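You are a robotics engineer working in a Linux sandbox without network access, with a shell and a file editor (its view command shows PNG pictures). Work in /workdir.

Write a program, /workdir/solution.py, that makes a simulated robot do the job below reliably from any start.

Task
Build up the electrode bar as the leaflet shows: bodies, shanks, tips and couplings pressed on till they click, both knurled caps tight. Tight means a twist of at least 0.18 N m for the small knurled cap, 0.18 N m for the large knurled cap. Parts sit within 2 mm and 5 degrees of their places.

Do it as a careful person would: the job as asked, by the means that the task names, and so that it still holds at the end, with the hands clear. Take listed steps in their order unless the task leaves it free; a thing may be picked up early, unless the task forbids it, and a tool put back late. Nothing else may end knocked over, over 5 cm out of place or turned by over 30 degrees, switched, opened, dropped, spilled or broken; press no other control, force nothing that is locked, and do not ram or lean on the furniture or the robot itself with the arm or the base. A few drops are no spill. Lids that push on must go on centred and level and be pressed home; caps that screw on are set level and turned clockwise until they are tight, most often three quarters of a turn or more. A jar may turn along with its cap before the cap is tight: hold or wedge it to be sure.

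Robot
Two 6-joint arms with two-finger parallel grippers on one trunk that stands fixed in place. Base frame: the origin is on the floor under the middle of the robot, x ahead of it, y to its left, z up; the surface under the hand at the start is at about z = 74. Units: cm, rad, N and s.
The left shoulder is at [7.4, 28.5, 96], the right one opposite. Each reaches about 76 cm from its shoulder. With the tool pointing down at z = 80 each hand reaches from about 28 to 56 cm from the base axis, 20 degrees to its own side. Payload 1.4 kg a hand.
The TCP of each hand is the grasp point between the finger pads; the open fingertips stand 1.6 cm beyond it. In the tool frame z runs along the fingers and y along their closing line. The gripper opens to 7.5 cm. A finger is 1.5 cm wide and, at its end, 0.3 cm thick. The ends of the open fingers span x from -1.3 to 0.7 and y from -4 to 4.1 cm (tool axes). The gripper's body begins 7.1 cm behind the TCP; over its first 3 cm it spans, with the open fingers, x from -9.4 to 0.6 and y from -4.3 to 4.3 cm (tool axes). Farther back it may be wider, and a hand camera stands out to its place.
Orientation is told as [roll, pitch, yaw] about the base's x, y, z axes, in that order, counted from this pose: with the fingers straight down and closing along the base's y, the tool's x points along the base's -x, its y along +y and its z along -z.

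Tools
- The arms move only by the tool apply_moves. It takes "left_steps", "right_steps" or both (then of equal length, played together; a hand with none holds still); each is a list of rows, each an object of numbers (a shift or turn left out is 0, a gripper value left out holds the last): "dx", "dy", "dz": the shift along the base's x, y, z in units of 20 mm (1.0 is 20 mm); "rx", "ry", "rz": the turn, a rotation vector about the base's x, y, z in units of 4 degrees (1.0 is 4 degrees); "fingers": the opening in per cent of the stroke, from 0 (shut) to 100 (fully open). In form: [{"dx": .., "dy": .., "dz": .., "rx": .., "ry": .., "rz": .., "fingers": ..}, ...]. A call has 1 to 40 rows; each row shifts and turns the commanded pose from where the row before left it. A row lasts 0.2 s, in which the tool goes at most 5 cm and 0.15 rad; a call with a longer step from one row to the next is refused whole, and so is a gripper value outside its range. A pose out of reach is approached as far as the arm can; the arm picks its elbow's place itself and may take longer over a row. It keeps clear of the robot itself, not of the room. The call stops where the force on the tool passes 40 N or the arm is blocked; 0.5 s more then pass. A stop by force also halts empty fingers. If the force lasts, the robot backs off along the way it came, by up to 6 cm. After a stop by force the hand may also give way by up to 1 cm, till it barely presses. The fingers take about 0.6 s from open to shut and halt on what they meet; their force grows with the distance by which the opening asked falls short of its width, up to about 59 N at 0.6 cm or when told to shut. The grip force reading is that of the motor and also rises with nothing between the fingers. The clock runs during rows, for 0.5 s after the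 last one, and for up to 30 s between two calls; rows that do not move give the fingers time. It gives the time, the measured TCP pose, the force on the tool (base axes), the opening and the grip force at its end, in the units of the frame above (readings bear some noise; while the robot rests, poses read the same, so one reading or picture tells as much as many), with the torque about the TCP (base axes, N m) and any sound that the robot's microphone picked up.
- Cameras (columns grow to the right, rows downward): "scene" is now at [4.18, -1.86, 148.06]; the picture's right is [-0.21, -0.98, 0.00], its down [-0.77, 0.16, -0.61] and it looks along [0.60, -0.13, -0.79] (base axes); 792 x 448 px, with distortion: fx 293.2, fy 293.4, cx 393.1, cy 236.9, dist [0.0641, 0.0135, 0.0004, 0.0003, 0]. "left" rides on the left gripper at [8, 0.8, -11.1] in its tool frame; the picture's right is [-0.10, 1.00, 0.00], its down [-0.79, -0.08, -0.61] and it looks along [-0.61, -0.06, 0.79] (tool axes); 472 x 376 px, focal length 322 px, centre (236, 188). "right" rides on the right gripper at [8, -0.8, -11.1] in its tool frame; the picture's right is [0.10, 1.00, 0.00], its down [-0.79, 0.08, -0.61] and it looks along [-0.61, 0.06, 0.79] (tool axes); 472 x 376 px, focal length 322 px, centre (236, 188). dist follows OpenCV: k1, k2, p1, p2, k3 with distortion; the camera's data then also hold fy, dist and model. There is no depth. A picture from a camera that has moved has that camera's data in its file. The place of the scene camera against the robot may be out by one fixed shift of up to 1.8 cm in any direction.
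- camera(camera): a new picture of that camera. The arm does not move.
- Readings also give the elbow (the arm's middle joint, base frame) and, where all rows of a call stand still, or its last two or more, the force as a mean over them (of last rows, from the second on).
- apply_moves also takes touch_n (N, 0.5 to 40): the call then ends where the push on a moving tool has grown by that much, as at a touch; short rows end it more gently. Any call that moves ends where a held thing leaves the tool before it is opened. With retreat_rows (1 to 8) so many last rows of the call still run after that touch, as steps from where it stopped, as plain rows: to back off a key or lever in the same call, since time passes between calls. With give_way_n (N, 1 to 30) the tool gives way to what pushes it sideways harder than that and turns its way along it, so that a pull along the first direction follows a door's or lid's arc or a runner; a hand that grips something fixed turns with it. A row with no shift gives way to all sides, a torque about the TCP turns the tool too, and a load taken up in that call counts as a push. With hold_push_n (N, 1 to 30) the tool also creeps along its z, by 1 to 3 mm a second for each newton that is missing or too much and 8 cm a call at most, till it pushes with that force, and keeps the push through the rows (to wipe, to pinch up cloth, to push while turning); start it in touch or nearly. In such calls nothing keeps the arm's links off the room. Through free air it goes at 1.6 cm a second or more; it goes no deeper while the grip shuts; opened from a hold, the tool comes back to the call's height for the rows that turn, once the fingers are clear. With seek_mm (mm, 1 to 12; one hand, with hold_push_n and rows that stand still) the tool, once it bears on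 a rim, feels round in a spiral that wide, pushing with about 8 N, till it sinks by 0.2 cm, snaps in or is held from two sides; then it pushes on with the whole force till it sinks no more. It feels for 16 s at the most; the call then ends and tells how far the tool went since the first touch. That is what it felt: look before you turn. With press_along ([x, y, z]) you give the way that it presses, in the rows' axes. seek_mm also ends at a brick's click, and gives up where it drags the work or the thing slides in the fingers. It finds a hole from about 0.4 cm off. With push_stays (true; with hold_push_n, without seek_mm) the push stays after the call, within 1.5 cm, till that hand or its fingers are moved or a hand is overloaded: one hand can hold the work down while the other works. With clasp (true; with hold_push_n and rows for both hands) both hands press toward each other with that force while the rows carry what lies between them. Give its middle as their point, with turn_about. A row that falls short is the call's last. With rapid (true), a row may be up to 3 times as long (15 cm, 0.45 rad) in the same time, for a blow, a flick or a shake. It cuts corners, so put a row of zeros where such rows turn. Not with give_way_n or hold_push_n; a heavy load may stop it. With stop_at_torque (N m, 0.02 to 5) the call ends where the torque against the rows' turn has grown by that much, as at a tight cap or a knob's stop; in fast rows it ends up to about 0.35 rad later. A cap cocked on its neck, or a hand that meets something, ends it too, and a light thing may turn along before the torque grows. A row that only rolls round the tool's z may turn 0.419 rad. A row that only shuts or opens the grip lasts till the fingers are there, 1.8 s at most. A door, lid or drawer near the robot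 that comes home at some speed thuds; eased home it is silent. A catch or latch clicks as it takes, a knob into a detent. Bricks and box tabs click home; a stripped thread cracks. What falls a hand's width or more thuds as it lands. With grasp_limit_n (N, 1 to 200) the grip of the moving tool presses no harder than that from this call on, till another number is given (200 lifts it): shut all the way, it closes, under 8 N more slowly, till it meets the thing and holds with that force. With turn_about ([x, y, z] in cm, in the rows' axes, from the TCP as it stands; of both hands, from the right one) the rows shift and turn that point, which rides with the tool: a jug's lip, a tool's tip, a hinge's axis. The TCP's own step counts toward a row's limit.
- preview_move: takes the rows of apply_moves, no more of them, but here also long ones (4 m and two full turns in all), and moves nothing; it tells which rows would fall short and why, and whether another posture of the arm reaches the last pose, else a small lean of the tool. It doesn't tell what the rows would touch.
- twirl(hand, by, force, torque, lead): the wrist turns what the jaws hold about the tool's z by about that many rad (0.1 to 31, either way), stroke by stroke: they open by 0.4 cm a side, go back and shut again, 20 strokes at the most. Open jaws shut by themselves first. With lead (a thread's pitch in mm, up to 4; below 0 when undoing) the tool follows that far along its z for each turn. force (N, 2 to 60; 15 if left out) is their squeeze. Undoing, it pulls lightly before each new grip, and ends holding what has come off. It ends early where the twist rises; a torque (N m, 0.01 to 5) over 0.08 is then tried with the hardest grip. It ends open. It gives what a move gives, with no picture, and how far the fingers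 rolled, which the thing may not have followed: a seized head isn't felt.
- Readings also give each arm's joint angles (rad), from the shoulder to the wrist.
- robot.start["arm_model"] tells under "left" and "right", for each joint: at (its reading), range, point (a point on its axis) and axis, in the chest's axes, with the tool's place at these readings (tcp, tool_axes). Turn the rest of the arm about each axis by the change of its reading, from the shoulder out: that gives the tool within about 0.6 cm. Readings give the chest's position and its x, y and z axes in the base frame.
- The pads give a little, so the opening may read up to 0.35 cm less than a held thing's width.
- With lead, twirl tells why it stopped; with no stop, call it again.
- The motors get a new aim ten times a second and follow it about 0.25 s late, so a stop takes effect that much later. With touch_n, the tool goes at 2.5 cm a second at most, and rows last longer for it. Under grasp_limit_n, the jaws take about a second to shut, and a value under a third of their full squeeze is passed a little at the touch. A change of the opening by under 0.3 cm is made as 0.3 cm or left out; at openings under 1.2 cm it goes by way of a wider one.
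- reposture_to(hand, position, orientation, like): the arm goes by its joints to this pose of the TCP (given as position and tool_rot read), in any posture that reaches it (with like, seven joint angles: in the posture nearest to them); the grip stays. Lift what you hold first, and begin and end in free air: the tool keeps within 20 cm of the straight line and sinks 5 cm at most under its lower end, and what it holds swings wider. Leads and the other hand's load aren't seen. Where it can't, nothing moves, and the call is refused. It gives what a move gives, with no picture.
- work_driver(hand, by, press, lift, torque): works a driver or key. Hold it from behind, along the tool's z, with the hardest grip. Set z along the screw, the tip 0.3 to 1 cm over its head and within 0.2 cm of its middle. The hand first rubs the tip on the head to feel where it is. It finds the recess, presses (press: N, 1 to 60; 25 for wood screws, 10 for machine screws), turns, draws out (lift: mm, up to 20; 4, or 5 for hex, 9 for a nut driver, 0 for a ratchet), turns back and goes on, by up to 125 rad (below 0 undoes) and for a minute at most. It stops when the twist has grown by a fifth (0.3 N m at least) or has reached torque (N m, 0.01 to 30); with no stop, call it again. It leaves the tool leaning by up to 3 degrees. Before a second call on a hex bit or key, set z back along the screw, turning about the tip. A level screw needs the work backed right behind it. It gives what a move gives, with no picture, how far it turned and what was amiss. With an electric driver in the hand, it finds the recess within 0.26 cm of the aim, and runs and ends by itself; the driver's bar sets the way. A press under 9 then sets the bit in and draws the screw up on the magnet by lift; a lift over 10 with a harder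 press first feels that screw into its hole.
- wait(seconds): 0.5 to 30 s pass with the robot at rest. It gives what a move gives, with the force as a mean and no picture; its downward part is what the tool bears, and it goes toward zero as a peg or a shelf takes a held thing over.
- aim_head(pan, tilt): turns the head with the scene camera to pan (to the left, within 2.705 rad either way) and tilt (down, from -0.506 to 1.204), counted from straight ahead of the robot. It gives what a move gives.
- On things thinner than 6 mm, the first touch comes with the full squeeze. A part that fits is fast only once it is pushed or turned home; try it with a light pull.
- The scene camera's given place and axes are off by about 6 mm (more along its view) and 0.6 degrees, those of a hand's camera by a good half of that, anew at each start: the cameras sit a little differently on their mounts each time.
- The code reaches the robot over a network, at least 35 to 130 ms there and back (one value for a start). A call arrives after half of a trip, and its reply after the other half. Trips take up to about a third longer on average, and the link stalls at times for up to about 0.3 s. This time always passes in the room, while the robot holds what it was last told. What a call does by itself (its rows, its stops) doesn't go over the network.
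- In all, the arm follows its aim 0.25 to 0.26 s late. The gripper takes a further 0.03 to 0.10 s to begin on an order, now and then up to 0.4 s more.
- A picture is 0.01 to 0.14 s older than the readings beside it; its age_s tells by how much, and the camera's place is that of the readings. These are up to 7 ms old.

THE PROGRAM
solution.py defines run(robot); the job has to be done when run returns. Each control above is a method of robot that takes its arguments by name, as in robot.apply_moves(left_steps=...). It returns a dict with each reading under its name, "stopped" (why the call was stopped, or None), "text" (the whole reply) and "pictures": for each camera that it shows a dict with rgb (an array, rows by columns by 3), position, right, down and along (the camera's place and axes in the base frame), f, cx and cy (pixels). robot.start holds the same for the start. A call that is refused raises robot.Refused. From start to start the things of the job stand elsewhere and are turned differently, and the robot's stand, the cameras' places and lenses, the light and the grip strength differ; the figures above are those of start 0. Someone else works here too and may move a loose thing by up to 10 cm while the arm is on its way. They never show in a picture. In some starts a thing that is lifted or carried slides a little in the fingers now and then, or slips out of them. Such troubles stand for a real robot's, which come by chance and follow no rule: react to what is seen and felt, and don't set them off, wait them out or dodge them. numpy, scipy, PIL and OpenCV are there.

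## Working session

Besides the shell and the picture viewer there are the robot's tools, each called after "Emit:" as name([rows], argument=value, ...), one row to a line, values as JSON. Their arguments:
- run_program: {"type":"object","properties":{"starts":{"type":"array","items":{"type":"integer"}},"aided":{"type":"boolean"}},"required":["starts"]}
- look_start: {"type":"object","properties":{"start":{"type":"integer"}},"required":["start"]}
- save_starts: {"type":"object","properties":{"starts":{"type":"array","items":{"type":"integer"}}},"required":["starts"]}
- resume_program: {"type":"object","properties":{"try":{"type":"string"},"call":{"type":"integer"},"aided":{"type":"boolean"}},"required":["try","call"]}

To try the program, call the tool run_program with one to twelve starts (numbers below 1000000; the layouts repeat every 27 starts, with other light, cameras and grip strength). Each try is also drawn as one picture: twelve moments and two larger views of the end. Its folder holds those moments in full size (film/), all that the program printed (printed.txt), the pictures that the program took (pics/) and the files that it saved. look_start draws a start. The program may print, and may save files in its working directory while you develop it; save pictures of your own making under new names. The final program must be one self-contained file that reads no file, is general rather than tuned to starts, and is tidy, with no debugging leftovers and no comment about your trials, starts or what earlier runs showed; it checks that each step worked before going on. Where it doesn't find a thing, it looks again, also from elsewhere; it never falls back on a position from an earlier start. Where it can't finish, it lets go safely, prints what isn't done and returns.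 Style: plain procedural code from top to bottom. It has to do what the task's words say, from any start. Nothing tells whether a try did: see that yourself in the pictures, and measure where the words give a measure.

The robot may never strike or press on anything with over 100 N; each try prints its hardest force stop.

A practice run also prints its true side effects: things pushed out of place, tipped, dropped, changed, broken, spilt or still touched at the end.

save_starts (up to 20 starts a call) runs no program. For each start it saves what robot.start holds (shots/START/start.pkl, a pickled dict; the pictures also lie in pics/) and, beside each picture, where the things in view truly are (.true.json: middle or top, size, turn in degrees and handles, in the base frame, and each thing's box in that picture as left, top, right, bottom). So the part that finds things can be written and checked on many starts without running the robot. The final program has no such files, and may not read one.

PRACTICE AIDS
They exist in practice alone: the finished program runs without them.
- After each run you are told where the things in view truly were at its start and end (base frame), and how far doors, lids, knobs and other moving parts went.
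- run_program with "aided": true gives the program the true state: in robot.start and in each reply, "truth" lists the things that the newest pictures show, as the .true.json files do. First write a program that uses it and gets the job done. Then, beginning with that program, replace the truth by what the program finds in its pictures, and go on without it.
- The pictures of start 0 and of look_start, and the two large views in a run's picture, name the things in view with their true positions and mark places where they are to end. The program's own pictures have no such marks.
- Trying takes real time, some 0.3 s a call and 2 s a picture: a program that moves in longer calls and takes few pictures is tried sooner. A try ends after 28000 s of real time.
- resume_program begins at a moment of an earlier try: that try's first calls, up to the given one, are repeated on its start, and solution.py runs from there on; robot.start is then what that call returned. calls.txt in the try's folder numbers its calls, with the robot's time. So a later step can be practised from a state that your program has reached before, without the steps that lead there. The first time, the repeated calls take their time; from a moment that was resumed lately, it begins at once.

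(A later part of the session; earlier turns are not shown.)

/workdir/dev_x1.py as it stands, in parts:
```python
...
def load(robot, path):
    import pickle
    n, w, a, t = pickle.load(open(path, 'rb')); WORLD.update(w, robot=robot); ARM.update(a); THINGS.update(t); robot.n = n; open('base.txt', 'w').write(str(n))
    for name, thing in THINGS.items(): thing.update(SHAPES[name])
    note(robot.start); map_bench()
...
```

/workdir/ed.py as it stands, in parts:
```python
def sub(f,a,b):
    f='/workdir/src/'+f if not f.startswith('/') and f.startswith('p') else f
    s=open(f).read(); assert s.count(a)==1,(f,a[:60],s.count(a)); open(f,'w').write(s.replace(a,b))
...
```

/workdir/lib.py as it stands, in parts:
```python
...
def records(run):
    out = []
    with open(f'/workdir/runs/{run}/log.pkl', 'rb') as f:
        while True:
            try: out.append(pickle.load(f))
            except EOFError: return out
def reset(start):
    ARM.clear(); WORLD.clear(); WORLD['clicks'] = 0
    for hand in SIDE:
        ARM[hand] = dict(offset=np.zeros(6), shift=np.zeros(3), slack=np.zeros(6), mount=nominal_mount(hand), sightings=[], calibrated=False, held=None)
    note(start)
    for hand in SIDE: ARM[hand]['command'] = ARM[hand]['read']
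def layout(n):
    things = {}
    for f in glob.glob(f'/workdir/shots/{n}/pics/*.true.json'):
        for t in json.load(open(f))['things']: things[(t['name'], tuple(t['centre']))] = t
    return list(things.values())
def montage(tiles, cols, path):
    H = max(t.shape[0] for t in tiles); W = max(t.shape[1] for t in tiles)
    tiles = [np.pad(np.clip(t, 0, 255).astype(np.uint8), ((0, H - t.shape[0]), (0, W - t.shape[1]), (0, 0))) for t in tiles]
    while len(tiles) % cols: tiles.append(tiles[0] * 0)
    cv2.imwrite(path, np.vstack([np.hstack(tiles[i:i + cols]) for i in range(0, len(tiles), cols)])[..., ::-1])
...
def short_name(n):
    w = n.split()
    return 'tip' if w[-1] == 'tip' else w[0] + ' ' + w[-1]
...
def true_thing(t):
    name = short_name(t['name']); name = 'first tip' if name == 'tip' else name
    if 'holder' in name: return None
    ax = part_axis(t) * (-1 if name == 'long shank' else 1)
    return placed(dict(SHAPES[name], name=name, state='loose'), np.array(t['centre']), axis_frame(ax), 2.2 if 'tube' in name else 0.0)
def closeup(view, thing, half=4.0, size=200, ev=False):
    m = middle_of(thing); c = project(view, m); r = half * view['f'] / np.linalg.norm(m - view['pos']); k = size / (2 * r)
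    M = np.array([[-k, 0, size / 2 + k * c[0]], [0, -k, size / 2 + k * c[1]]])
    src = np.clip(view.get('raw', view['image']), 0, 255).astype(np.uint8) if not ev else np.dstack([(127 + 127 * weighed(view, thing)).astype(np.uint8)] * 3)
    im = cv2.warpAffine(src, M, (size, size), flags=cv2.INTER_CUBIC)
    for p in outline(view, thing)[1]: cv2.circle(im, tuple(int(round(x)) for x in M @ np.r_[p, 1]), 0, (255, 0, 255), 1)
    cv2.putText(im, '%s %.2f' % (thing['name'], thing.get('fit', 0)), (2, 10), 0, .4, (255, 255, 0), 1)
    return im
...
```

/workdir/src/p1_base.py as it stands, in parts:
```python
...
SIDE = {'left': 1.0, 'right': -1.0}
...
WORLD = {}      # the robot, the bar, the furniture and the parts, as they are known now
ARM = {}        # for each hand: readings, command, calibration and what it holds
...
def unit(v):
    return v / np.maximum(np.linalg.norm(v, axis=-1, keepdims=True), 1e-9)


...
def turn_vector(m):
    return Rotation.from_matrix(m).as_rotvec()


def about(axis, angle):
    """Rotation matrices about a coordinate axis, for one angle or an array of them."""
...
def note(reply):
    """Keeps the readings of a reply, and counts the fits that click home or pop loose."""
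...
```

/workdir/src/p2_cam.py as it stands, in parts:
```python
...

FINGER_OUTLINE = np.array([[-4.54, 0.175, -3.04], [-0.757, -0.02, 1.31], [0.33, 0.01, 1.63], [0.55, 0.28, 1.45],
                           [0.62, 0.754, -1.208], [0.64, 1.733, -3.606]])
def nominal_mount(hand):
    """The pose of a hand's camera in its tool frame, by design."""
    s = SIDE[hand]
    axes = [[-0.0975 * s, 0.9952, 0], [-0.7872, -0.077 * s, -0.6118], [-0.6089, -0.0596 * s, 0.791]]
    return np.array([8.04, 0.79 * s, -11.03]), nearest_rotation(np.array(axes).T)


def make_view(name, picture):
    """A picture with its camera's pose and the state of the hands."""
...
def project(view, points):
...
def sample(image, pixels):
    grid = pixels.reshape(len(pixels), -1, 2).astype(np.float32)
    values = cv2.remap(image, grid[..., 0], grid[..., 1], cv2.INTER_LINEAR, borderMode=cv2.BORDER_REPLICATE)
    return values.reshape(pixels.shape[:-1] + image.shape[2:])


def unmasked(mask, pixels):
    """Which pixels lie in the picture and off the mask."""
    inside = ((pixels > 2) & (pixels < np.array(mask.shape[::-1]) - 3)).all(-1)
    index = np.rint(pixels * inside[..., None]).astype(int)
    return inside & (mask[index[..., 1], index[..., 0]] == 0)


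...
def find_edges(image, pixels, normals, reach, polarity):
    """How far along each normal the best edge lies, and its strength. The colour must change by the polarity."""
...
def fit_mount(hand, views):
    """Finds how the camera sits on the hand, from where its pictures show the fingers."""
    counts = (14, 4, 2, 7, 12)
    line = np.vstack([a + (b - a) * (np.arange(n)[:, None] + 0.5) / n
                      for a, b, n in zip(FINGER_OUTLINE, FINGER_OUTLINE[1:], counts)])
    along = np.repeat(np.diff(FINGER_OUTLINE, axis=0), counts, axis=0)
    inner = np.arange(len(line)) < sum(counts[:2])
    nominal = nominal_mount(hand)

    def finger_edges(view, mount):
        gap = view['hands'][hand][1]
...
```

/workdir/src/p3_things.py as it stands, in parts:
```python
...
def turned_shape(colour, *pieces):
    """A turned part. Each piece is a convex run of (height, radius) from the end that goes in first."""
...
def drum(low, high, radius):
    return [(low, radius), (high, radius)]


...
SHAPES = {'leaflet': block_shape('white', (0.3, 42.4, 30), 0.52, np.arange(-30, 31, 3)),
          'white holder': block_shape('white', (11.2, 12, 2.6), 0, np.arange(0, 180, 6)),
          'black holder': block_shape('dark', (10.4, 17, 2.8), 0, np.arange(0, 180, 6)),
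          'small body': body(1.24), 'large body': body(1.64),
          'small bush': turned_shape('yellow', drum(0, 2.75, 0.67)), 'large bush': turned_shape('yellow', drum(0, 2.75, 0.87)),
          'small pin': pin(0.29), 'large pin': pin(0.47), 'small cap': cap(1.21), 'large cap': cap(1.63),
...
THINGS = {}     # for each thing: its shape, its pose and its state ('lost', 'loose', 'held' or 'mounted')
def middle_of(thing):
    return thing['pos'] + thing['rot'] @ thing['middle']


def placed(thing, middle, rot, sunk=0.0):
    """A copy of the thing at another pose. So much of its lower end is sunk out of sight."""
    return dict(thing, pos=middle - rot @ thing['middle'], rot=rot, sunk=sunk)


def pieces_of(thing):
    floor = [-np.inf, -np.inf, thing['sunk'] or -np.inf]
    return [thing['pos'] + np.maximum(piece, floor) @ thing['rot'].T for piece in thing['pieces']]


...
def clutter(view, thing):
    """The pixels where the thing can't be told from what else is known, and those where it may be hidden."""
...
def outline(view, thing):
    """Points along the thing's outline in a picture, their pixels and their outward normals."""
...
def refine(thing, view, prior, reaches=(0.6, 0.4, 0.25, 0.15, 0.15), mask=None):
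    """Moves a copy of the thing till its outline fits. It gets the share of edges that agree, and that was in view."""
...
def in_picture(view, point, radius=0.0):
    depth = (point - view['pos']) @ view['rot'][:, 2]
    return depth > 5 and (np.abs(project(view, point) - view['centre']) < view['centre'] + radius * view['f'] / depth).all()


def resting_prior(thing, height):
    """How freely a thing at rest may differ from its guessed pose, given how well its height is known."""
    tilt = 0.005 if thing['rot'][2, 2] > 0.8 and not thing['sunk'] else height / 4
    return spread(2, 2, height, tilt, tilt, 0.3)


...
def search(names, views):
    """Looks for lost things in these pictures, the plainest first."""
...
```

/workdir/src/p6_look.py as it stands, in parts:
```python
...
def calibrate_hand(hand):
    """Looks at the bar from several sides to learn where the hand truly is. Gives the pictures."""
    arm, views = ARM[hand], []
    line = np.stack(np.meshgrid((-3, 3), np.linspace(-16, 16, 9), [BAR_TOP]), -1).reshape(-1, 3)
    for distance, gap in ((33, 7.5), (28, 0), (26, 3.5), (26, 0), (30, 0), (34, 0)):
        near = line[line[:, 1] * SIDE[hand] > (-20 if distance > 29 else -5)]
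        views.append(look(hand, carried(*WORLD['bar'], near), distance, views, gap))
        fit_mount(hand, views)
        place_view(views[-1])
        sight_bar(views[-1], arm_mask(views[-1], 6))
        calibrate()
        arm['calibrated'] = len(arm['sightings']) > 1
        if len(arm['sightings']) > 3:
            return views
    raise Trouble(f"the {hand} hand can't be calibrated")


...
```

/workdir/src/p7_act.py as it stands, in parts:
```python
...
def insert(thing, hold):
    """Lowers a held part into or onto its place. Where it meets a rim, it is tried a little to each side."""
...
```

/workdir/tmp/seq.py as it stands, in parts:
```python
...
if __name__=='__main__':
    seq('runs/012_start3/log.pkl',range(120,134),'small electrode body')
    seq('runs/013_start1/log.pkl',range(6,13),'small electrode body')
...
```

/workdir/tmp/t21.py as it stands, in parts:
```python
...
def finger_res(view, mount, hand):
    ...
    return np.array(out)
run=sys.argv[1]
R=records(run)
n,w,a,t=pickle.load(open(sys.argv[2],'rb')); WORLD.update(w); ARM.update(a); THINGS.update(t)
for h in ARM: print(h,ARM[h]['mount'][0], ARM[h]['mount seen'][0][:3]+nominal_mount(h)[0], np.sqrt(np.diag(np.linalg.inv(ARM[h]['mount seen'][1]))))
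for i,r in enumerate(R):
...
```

View /workdir/tmp/a.png

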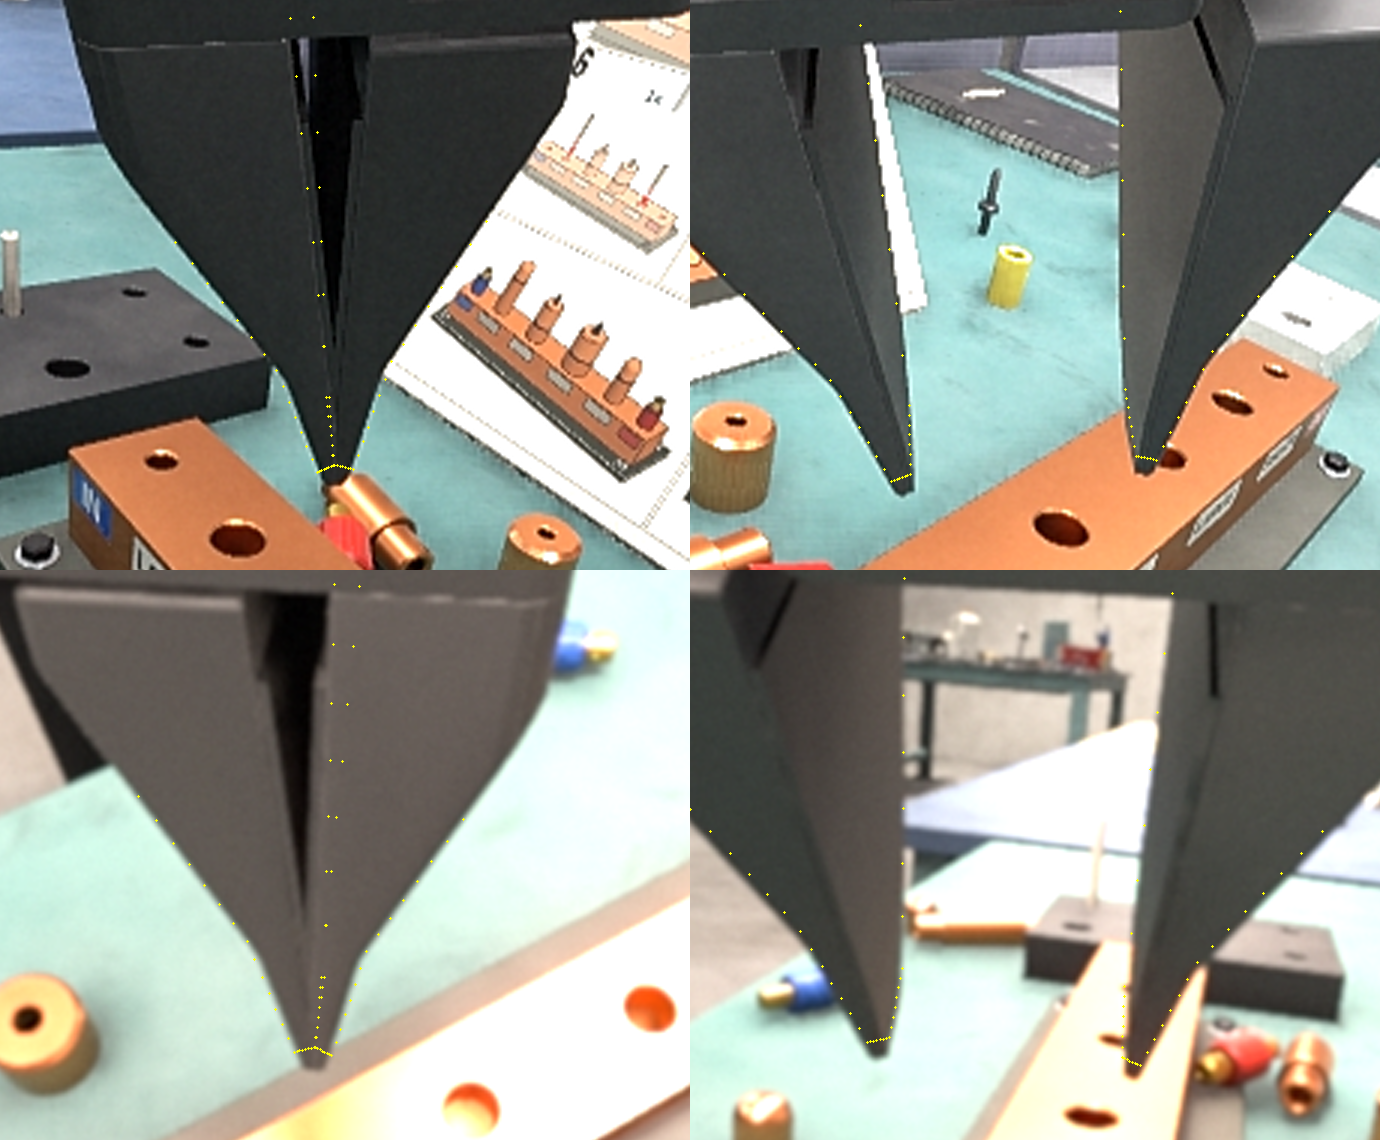

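```bash
cd /workdir; cat > tmp/t23.py <<'E'
import sys; sys.path.insert(0,'/workdir')
from lib import *
R=records('014_start4')
n,w,a,t=pickle.load(open('runs/014_start4/state_small_body_set.pkl','rb')); WORLD.update(w); ARM.update(a); THINGS.update(t)
for i,r in enumerate(R):
    note(r[2])
    if i in (13,44):
        h=r[1]['camera']; v=make_view(h,r[2]['pictures'][h]); m=ARM[h]['mount']; cam=dict(v,pos=m[0],rot=m[1])
        for s in (1,-1):
            p=(FINGER_OUTLINE[3:5].mean(0)+[0,1.75,0])*[1,s,1]; al=(FINGER_OUTLINE[4]-FINGER_OUTLINE[3])*[1,s,1]
            px=project(cam,p[None]); ahead=project(cam,(p+.01*al)[None])-px; nrm=unit(ahead[:,::-1]*[s,-s])
            print(h,s,px,nrm,[int(sample(v['image'],px+k*nrm).sum()) for k in range(-6,7)])
E
python3 tmp/t23.py; grep -n "normals\|s, -s" tmp/fingfit.py | head; grep -n "s, -s\|-s, s" tmp/src_v1/*.py
```

```text
left 1 [[293.47 170.45]] [[ 0.86 -0.51]] [125, 123, 123, 121, 119, 112, 175, 335, 417, 412, 407, 407, 407]
left -1 [[187.42 178.83]] [[-0.89 -0.46]] [119, 122, 122, 120, 116, 109, 153, 275, 344, 339, 337, 338, 339]
right 1 [[302.48 175.13]] [[ 0.86 -0.51]] [120, 118, 120, 121, 122, 124, 131, 142, 155, 160, 153, 148, 143]
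right -1 [[192.76 166.12]] [[-0.88 -0.48]] [132, 131, 130, 129, 131, 142, 187, 299, 459, 570, 609, 614, 613]
tmp/src_v1/p2_cam.py:185:            yield camera, points, pixels, unit(ahead[:, ::-1] * [s, -s])
```

```bash
cd /workdir; cat > tmp/t24.py <<'E'
import sys; sys.path.insert(0,'/workdir')
from lib import *
exec(open('tmp/t21.py').read().split('run=sys.argv')[0].split('from lib import *')[1].replace('(0,3,4)','(0,1,2,3,4)'))
tiles=[]
for run in ('014_start4','014_start1','012_start3'):
    R=records(run); reset(R[0][2]); V={h:[make_view(h,R[0][2]['pictures'][h])] for h in SIDE}
    for i,r in enumerate(R[:70]):
        note(r[2])
        if r[0]=='camera' and r[1]['camera']!='scene':
            h=r[1]['camera']; V[h].append(make_view(h,r[2]['pictures'][h]))
    for h in SIDE:
        fit_mount(h,V[h][1:5]); old=ARM[h]['mount']
        fit_mount(h,[v for v in V[h] if v['hands'][h][1]>1]); m=ARM[h]['mount']
        print(run,h,'old',old[0],'new',m[0],np.degrees(turn_vector(m[1]@nominal_mount(h)[1].T)),np.sqrt(np.diag(np.linalg.inv(ARM[h]['mount seen'][1])))[:3])
        for v in V[h][:5]: print('   ',v['hands'][h][1],finger_res(v,m,h).mean(0))
        v=V[h][3]; cam=dict(v,pos=m[0],rot=m[1]); k=4; im=cv2.resize(np.clip(v['image']*1.5,0,255).astype(np.uint8),None,fx=k,fy=k,interpolation=cv2.INTER_CUBIC)
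        line=np.vstack([np.linspace(a,b,8) for a,b in zip(FINGER_OUTLINE,FINGER_OUTLINE[1:])])
        for s in (1,-1):
            for p in (project(cam,(line+[0,v['hands'][h][1]/2,0])*[1,s,1])+.5)*k-.5: cv2.circle(im,(int(round(p[0])),int(round(p[1]))),1,(255,255,0),-1)
        tiles.append(im[::-1,::-1][160*k:245*k,160*k:310*k])
montage(tiles,2,'tmp/a.png')
E
python3 tmp/t24.py
```

```text
014_start4 left old [  8.45   0.59 -10.96] new [  8.68   0.62 -11.49] [ 0.11 -0.1  -0.  ] [0.03 0.04 0.04]
    7.51 [ 0.22  0.22  2.74  0.5  -0.02]
    7.51 [ 0.23  0.07  2.07  0.44 -0.08]
    0.0 [-0.49 -0.94  3.41 -1.94 -2.35]
    3.51 [ 0.06 -0.1   2.62  0.39 -0.03]
    0.0 [-0.59 -1.05  3.32 -2.02 -2.25]
014_start4 right old [  8.01  -1.24 -10.73] new [  7.96  -1.23 -10.86] [-0.04  0.    0.14] [0.03 0.04 0.04]
    7.51 [-0.01  0.15  2.91  0.06 -0.15]
    7.51 [-0.06 -0.05  2.7   0.11 -0.08]
    0.0 [-0.81 -2.26 -0.14 -2.13 -2.13]
    3.51 [-0.07 -0.53  2.78  0.09  0.06]
    0.0 [-0.74 -2.28  3.8  -2.21 -2.26]
014_start1 left old [  8.13   0.83 -10.68] new [  8.14   0.92 -10.78] [-0.2  -0.02  0.33] [0.03 0.04 0.04]
    7.49 [-0.06  0.02 -0.68  0.43  0.01]
    7.49 [-0.03 -0.13  1.74  0.29 -0.11]
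    0.0 [-1.29 -1.68  2.42 -2.23 -2.65]
    3.5 [ 0.11 -0.16  1.75  0.14 -0.06]
    0.0 [ 0.46 -1.11  1.27 -2.28 -2.67]
014_start1 right old [  7.89  -0.74 -11.04] new [  7.89  -0.74 -11.04] [-0.14 -0.04  0.07] [0.03 0.04 0.04]
    7.49 [ 0.02  0.17  2.33  0.34 -0.05]
    7.49 [-0.03  0.09  2.33  0.32 -0.03]
    0.0 [-0.93 -1.35  3.2  -2.16 -2.23]
    3.5 [ 0.09 -0.24  2.39  0.15 -0.06]
    0.0 [-0.68 -0.19  3.22 -2.29 -2.43]
012_start3 left old [  7.98   1.05 -11.07] new [  7.98   1.05 -11.06] [ 0.02 -0.11 -0.05] [0.03 0.04 0.04]
    7.5 [ 0.12 -0.2   1.86  0.4  -0.01]
    7.5 [ 0.03 -0.21  2.39  0.34 -0.08]
    0.0 [-0.48 -0.65  3.26 -2.   -2.47]
    3.5 [ 0.03 -0.12  2.46  0.31  0.01]
    0.0 [ 0.37 -1.55  3.26 -2.18 -2.56]
012_start3 right old [  8.06  -0.66 -11.32] new [  8.1   -0.6  -11.49] [-0.02  0.02  0.06] [0.03 0.05 0.04]
    7.5 [ 0.16 -0.04  2.09 -0.14 -0.04]
    7.5 [ 0.01 -0.02  1.74 -0.1  -0.04]
    0.0 [-1.04 -1.41  3.32 -2.14 -1.96]
    3.5 [ 0.01 -0.16  2.27  1.43  0.25]
    0.0 [-1.54 -1.26  1.97 -2.16 -1.97]
```

View /workdir/tmp/a.png

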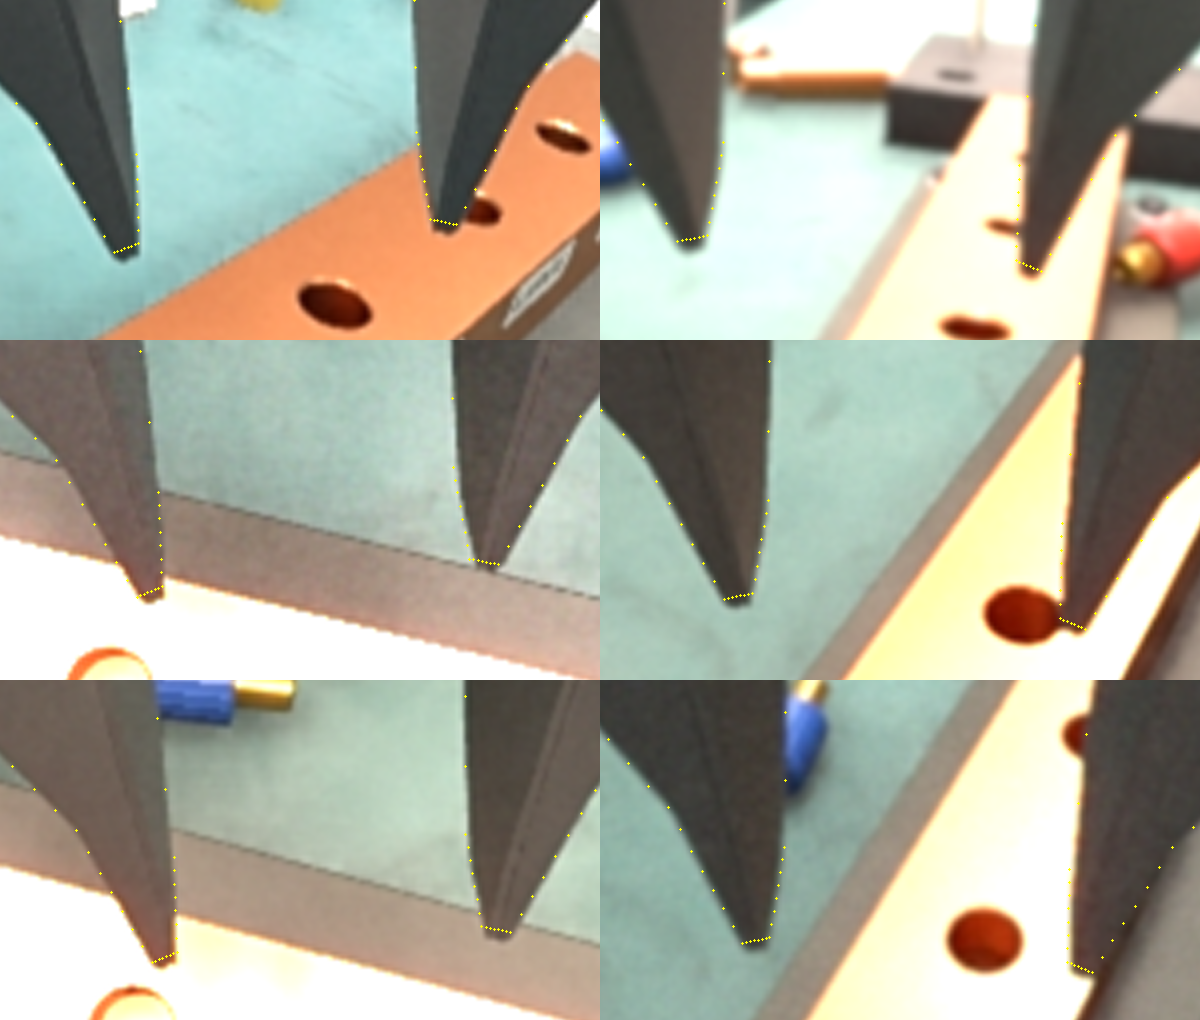

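```bash
cd /workdir; cat ed.py; python3 - <<'E'
import sys; sys.path.insert(0,'/workdir')
from ed import *
sub('p2_cam','''[0.33, 0.01, 1.63], [0.55, 0.28, 1.45],''','''[0.45, 0.013, 1.665], [0.545, 0.265, 1.63],''')
sub('p2_cam','''    """Finds how the camera sits on the hand, from where its pictures show the fingers."""
    counts = (14, 4, 2, 7, 12)''','''    """Finds how the camera sits on the hand, from where its pictures show the open fingers."""
    views = [view for view in views if view['hands'][hand][1] > 1]
    counts = (14, 4, 3, 7, 12)''')
sub('p6_look','((33, 7.5), (28, 0), (26, 3.5), (26, 0), (30, 0), (34, 0))','((33, 7.5), (28, 1.4), (26, 3.5), (26, 1.4), (30, 1.4), (34, 1.4))')
E
python3 tmp/t24.py | grep -v "^    0.0"
```

```text
def sub(f,a,b):
    f='/workdir/src/'+f if not f.startswith('/') and f.startswith('p') else f
    s=open(f).read(); assert s.count(a)==1,(f,a[:60],s.count(a)); open(f,'w').write(s.replace(a,b))
def func(f,name,text):
    """replace a top-level function"""
    import re
    f='/workdir/src/'+f; s=open(f).read()
    m=re.search(r'^def '+name+r'\(.*?(?=^\S|\Z)',s,re.S|re.M); 
    m=re.search(r'^def '+name+r'\(.*?\n(?=\n\n|\Z)',s,re.S|re.M); assert m,name
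    open(f,'w').write(s[:m.start()]+text.strip('\n')+'\n'+s[m.end():])
014_start4 left old [  8.45   0.59 -10.96] new [  8.68   0.62 -11.49] [ 0.11 -0.1  -0.  ] [0.03 0.04 0.04]
    7.51 [ 0.22  0.22  2.74  0.5  -0.02]
    7.51 [ 0.23  0.07  2.07  0.44 -0.08]
    3.51 [ 0.06 -0.1   2.62  0.39 -0.03]
014_start4 right old [  8.01  -1.24 -10.73] new [  7.96  -1.23 -10.86] [-0.04  0.    0.14] [0.03 0.04 0.04]
    7.51 [-0.01  0.15  2.91  0.06 -0.15]
    7.51 [-0.06 -0.05  2.7   0.11 -0.08]
    3.51 [-0.07 -0.53  2.78  0.09  0.06]
014_start1 left old [  8.13   0.83 -10.68] new [  8.14   0.92 -10.78] [-0.2  -0.02  0.33] [0.03 0.04 0.04]
    7.49 [-0.06  0.02 -0.68  0.43  0.01]
    7.49 [-0.03 -0.13  1.74  0.29 -0.11]
    3.5 [ 0.11 -0.16  1.75  0.14 -0.06]
014_start1 right old [  7.89  -0.74 -11.04] new [  7.89  -0.74 -11.04] [-0.14 -0.04  0.07] [0.03 0.04 0.04]
    7.49 [ 0.02  0.17  2.33  0.34 -0.05]
    7.49 [-0.03  0.09  2.33  0.32 -0.03]
    3.5 [ 0.09 -0.24  2.39  0.15 -0.06]
012_start3 left old [  7.98   1.05 -11.07] new [  7.98   1.05 -11.06] [ 0.02 -0.11 -0.05] [0.03 0.04 0.04]
    7.5 [ 0.12 -0.2   1.86  0.4  -0.01]
    7.5 [ 0.03 -0.21  2.39  0.34 -0.08]
    3.5 [ 0.03 -0.12  2.46  0.31  0.01]
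012_start3 right old [  8.06  -0.66 -11.32] new [  8.1   -0.6  -11.49] [-0.02  0.02  0.06] [0.03 0.05 0.04]
    7.5 [ 0.16 -0.04  2.09 -0.14 -0.04]
    7.5 [ 0.01 -0.02  1.74 -0.1  -0.04]
    3.5 [ 0.01 -0.16  2.27  1.43  0.25]Traceback (most recent call last):
  File "<stdin>", line 3, in <module>
  File "/workdir/ed.py", line 3, in sub
    s=open(f).read(); assert s.count(a)==1,(f,a[:60],s.count(a)); open(f,'w').write(s.replace(a,b))
      ~~~~^^^
FileNotFoundError: [Errno 2] No such file or directory: '/workdir/src/p2_cam'
```

```bash
cd /workdir; cat > ed.py <<'E'
import glob, re
def _f(f):
    return glob.glob('/workdir/src/' + f + '*')[0] if f.startswith('p') else f
def sub(f, a, b):
    f = _f(f); s = open(f).read(); assert s.count(a) == 1, (f, a[:60], s.count(a)); open(f, 'w').write(s.replace(a, b))
def func(f, name, text):
    """replace a top-level function"""
    f = _f(f); s = open(f).read()
    m = re.search(r'^def ' + name + r'\(.*?\n(?=\n\n|\Z)', s, re.S | re.M); assert m, name
    open(f, 'w').write(s[:m.start()] + text.strip('\n') + '\n' + s[m.end():])
E
python3 - <<'E'
import sys; sys.path.insert(0,'/workdir')
from ed import *
sub('p2','''[0.33, 0.01, 1.63], [0.55, 0.28, 1.45],''','''[0.45, 0.013, 1.665], [0.545, 0.265, 1.63],''')
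sub('p2','''    """Finds how the camera sits on the hand, from where its pictures show the fingers."""
    counts = (14, 4, 2, 7, 12)''','''    """Finds how the camera sits on the hand, from where its pictures show the open fingers."""
    views = [view for view in views if view['hands'][hand][1] > 1]
    counts = (14, 4, 3, 7, 12)''')
sub('p6','((33, 7.5), (28, 0), (26, 3.5), (26, 0), (30, 0), (34, 0))','((33, 7.5), (28, 1.4), (26, 3.5), (26, 1.4), (30, 1.4), (34, 1.4))')
E
python3 tmp/t24.py | grep -v "^    0.0"
```

```text
014_start4 left old [  8.68   0.61 -11.49] new [  8.7    0.62 -11.5 ] [ 0.12 -0.18  0.01] [0.03 0.04 0.04]
    7.51 [ 0.14  0.11  0.33  0.39 -0.05]
    7.51 [ 0.14 -0.02  0.52  0.34 -0.1 ]
    3.51 [ 0.05 -0.26  0.18  0.17 -0.08]
014_start4 right old [  7.97  -1.23 -10.87] new [  7.97  -1.23 -10.87] [-0.03 -0.06  0.12] [0.03 0.04 0.04]
    7.51 [-0.07 -0.06  0.4  -0.13 -0.18]
    7.51 [-0.17 -0.23  0.23  0.03 -0.1 ]
    3.51 [-0.09 -0.57  0.28 -0.09  0.02]
014_start1 left old [  8.16   0.91 -10.82] new [  8.15   0.92 -10.79] [-0.23 -0.05  0.35] [0.03 0.04 0.04]
    7.49 [-0.14 -0.15 -2.38  0.22 -0.01]
    7.49 [-0.1  -0.23 -0.65  0.23 -0.12]
    3.5 [ 0.07 -0.2   0.11  0.01 -0.11]
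014_start1 right old [  7.89  -0.74 -11.05] new [  7.9   -0.74 -11.04] [-0.13 -0.05  0.07] [0.03 0.04 0.04]
    7.49 [ 0.03  0.2   0.03  0.16 -0.05]
    7.49 [-0.03  0.08 -0.02  0.16 -0.02]
    3.5 [ 0.08 -0.23  0.09 -0.01 -0.05]
012_start3 left old [  7.98   1.05 -11.07] new [  7.99   1.05 -11.06] [ 0.01 -0.13 -0.03] [0.03 0.04 0.04]
    7.5 [ 0.12 -0.32  0.19  0.27 -0.01]
    7.5 [ 0.03 -0.22  0.    0.25 -0.09]
    3.5 [ 0.02 -0.18  0.11  0.2   0.01]
012_start3 right old [  8.09  -0.59 -11.48] new [  8.1  -0.6 -11.5] [-0.02  0.05  0.03] [0.03 0.05 0.04]
    7.5 [ 0.12 -0.07 -0.08 -0.2  -0.01]
    7.5 [-0.04 -0.17 -0.35 -0.14 -0.02]
    3.5 [ 0.   -0.3   0.12  1.3   0.28]
```

```bash
cd /workdir; cat > tmp/prof3.py <<'E'
import sys; sys.path.insert(0,'/workdir')
from lib import *
from scipy.optimize import least_squares
def body_(p): return turned_shape('copper', drum(0,p[0],p[1]), drum(p[0],p[2],p[3]), drum(p[2],p[4],p[5]))
def pin_(p): return turned_shape('dark', drum(0,p[0],p[1]), drum(p[0],p[2],p[3]), [(p[2],p[4]),(p[5],p[4]),(p[6],p[7])])
def cap_(p): return turned_shape('copper', [(0,p[0]),(p[1],p[0]),(p[2],p[3])])
def cyl_(c): return lambda p: turned_shape(c, drum(0,p[1],p[0]))
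def three(c): return lambda p: turned_shape(c, drum(0,p[0],p[1]), drum(p[0],p[2],p[3]), drum(p[2],p[4],p[5]))
def tip_(p): return turned_shape('copper', [(0,p[0]),(p[1],p[0]),(p[2],p[3]),(p[4],p[5])])
M={'small body':(body_,[1.6,.8,3.6,1.3,4.4,.95]),'large body':(body_,[1.6,.8,3.6,1.7,4.4,1.35]),
 'small pin':(pin_,[1.6,.29,1.8,.65,.29,3.5,4.2,.1]),'large pin':(pin_,[1.6,.48,1.8,.85,.48,3.5,4.2,.18]),
 'small cap':(cap_,[1.3,2.55,2.8,1.05]),'large cap':(cap_,[1.7,2.55,2.8,1.45]),
 'small bush':(cyl_('yellow'),[.7,2.8]),'large bush':(cyl_('yellow'),[.9,2.8]),
 'long shank':(three('copper'),[1.6,.8,6.5,1.1,7.6,.7]),'short shank':(three('copper'),[1.6,.8,4.5,1.1,5.6,.7]),
 'tip':(tip_,[1.0,1.5,2.0,.8,2.3,.35]),'blue coupling':(three('blue'),[1.4,.5,3.5,1.0,4.8,.55]),'red coupling':(three('red'),[1.4,.5,3.5,1.0,4.8,.55]),
 'long tube':(cyl_('white'),[.35,7.8])}
data={k:[] for k in M}
for run,n in (('014_start1',1),('014_start4',4),('012_start3',3)):
    R=records(run); _,w,a,t=pickle.load(open(f'runs/{run}/state_survey.pkl','rb')); N=_
    WORLD.clear(); WORLD.update(w); ARM.clear(); ARM.update(a); THINGS.clear(); THINGS.update(t)
    for x in THINGS.values(): x.update(SHAPES[x['name']])
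    for h in ARM: ARM[h].pop('q'); ARM[h]['slack']=np.zeros(6)
    truth=layout(n)
    for i,r in enumerate(R[:N+1]):
        note(r[2])
        if r[0]=='camera' and r[1]['camera']!='scene':
            h=r[1]['camera']; v=make_view(h,r[2]['pictures'][h]); v['raw']=r[2]['pictures'][h]['rgb']
            for name,x in THINGS.items():
                key='tip' if 'tip' in name else name
                if key not in M or x['state']=='lost' or not in_picture(v,middle_of(x),-1) or np.linalg.norm(middle_of(x)-v['pos'])>36: continue
                u=[u for u in truth if short_name(u['name'])==key and np.linalg.norm(u['centre']-middle_of(x))<1.2]
                if not u or u[0]['foot_top_z'][0]>74.05 and 'tube' not in name or u[0]['tilt'] not in (0,90): continue
                f=refine(x,v,resting_prior(x,.02))
                if f['fit']<.6 or f['seen']<.8: continue
                tt=true_thing(u[0]); rot=f['rot'] if f['rot'][:,2]@tt['rot'][:,2]>0 else f['rot']@about(0,np.pi)
                data[key].append((v,middle_of(f),rot,np.bitwise_or(*clutter(v,x)),x['sunk']))
pickle.dump(data,open('tmp/prof3.pkl','wb'))
tiles=[]
for key,(mk,p) in M.items():
    D=data[key][:14]; p=np.array(p,float); p0=p.copy(); X=np.zeros((len(D),3))
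    def thing_at(sh,d,x):
        v,m,rot,mask,sunk=d; z=74+(sh['length']/2+(0.6 if sunk else 0) if rot[2,2]>.8 else sh['radius'])
        return placed(dict(sh,name=key),np.r_[m[:2]+x[:2],z],about(2,x[2])@rot,sunk)
    def dist(th,v,px):
        out=[]
        for piece in pieces_of(th):
            P=project(v,piece); H=P[cv2.convexHull(P.astype(np.float32),returnPoints=False).ravel()]; nrm=unit((np.roll(H,-1,0)-H)[:,::-1]*[1,-1])
            out.append(((px[:,None]-H)*nrm).sum(2).max(1))
        return np.min(out,0)
    for it in range(3):
        sh=mk(p); E=[]
        for d,x in zip(D,X):
            _,px,nr=outline(d[0],thing_at(sh,d,x)); ok=unmasked(d[3],px); s,st=find_edges(d[0]['image'],px[ok],nr[ok],2,np.zeros((ok.sum(),3)))
            E.append((px[ok]+s[:,None]*nr[ok])[st>8])
        def res(z):
            sh=mk(z[:len(p)]); return np.concatenate([dist(thing_at(sh,d,x),d[0],e) for d,x,e in zip(D,z[len(p):].reshape(-1,3),E)]+[(z[:len(p)]-p0)*2,z[len(p):]*.5])
        r=least_squares(res,np.r_[p,X.ravel()],loss='cauchy',f_scale=.4,diff_step=None,max_nfev=6,x_scale=.1,jac='2-point'); p=r.x[:len(p)]; X=r.x[len(p):].reshape(-1,3)
    print(key,len(D),p,'med',np.median(np.abs(r.fun)).round(2),flush=True)
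    j=np.argsort([np.linalg.norm(d[1]-d[0]['pos']) for d in D])
    for k in j[:2]: tiles.append(closeup(D[k][0],thing_at(mk(p),D[k],X[k]),.65*mk(p)['length']+.5,200)[::-1,::-1])
montage(tiles,7,'tmp/a.png')
E
time python3 tmp/prof3.py
```

```text
Traceback (most recent call last):
  File "/workdir/tmp/prof3.py", line 25, in <module>
    note(r[2])
    ~~~~^^^^^^
  File "/workdir/src/p1_base.py", line 142, in note
    WORLD['clicks'] += heard.count('snap') - heard.count('pop')
    ~~~~~^^^^^^^^^^
KeyError: 'clicks'

real	0m1.615s
user	0m1.526s
sys	0m0.276s
```

View /workdir/tmp/a.png

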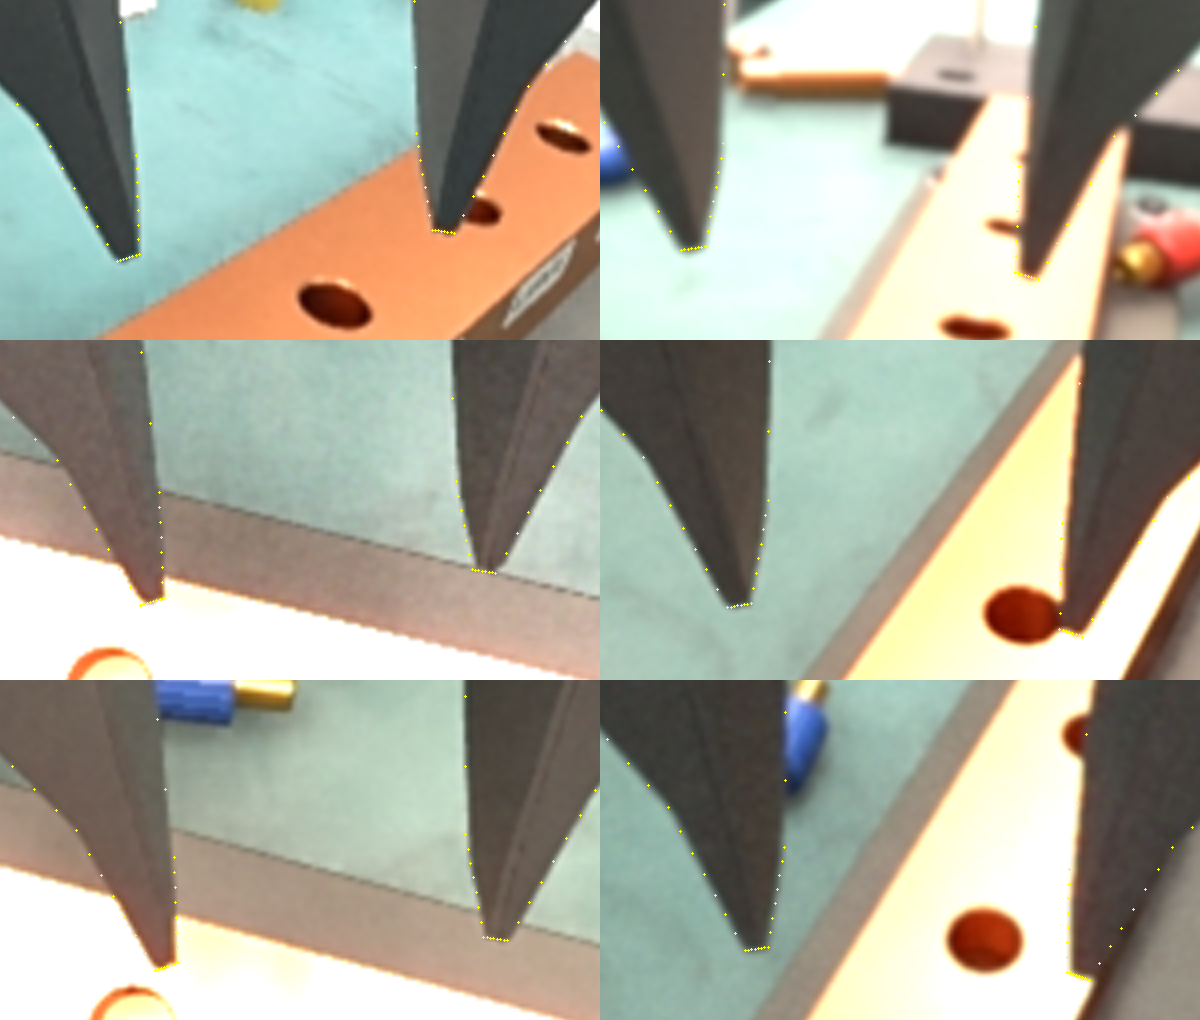

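```bash
cd /workdir; sed -i "s/WORLD.clear(); WORLD.update(w);/WORLD.clear(); WORLD.update(w,clicks=0);/" tmp/prof3.py; time python3 tmp/prof3.py
```

```text
small body 8 [1.56 0.78 3.51 1.27 4.27 0.93] med 0.19
large body 7 [1.58 0.76 3.54 1.65 4.3  1.31] med 0.21
small pin 0 [1.6  0.29 1.8  0.65 0.29 3.5  4.2  0.1 ] med 0.0
large pin 1 [1.49 0.47 1.85 0.83 0.46 3.42 4.14 0.13] med 0.18
small cap 10 [1.27 2.59 2.87 1.  ] med 0.11
large cap 6 [1.68 2.44 2.83 1.51] med 0.15
small bush 4 [0.67 2.75] med 0.18
large bush 9 [0.87 2.75] med 0.15
long shank 4 [1.55 0.78 6.48 1.08 7.47 0.71] med 0.11
short shank 6 [1.6  0.76 4.5  1.05 5.52 0.7 ] med 0.12
tip 14 [0.97 1.62 1.84 0.91 2.14 0.57] med 0.08
blue coupling 7 [1.36 0.5  3.41 0.97 4.64 0.54] med 0.17
red coupling 10 [1.38 0.49 3.44 0.97 4.65 0.55] med 0.17
long tube 0 [0.35 7.8 ] med 0.0
real	0m10.704s
user	0m16.631s
sys	0m0.982s
```

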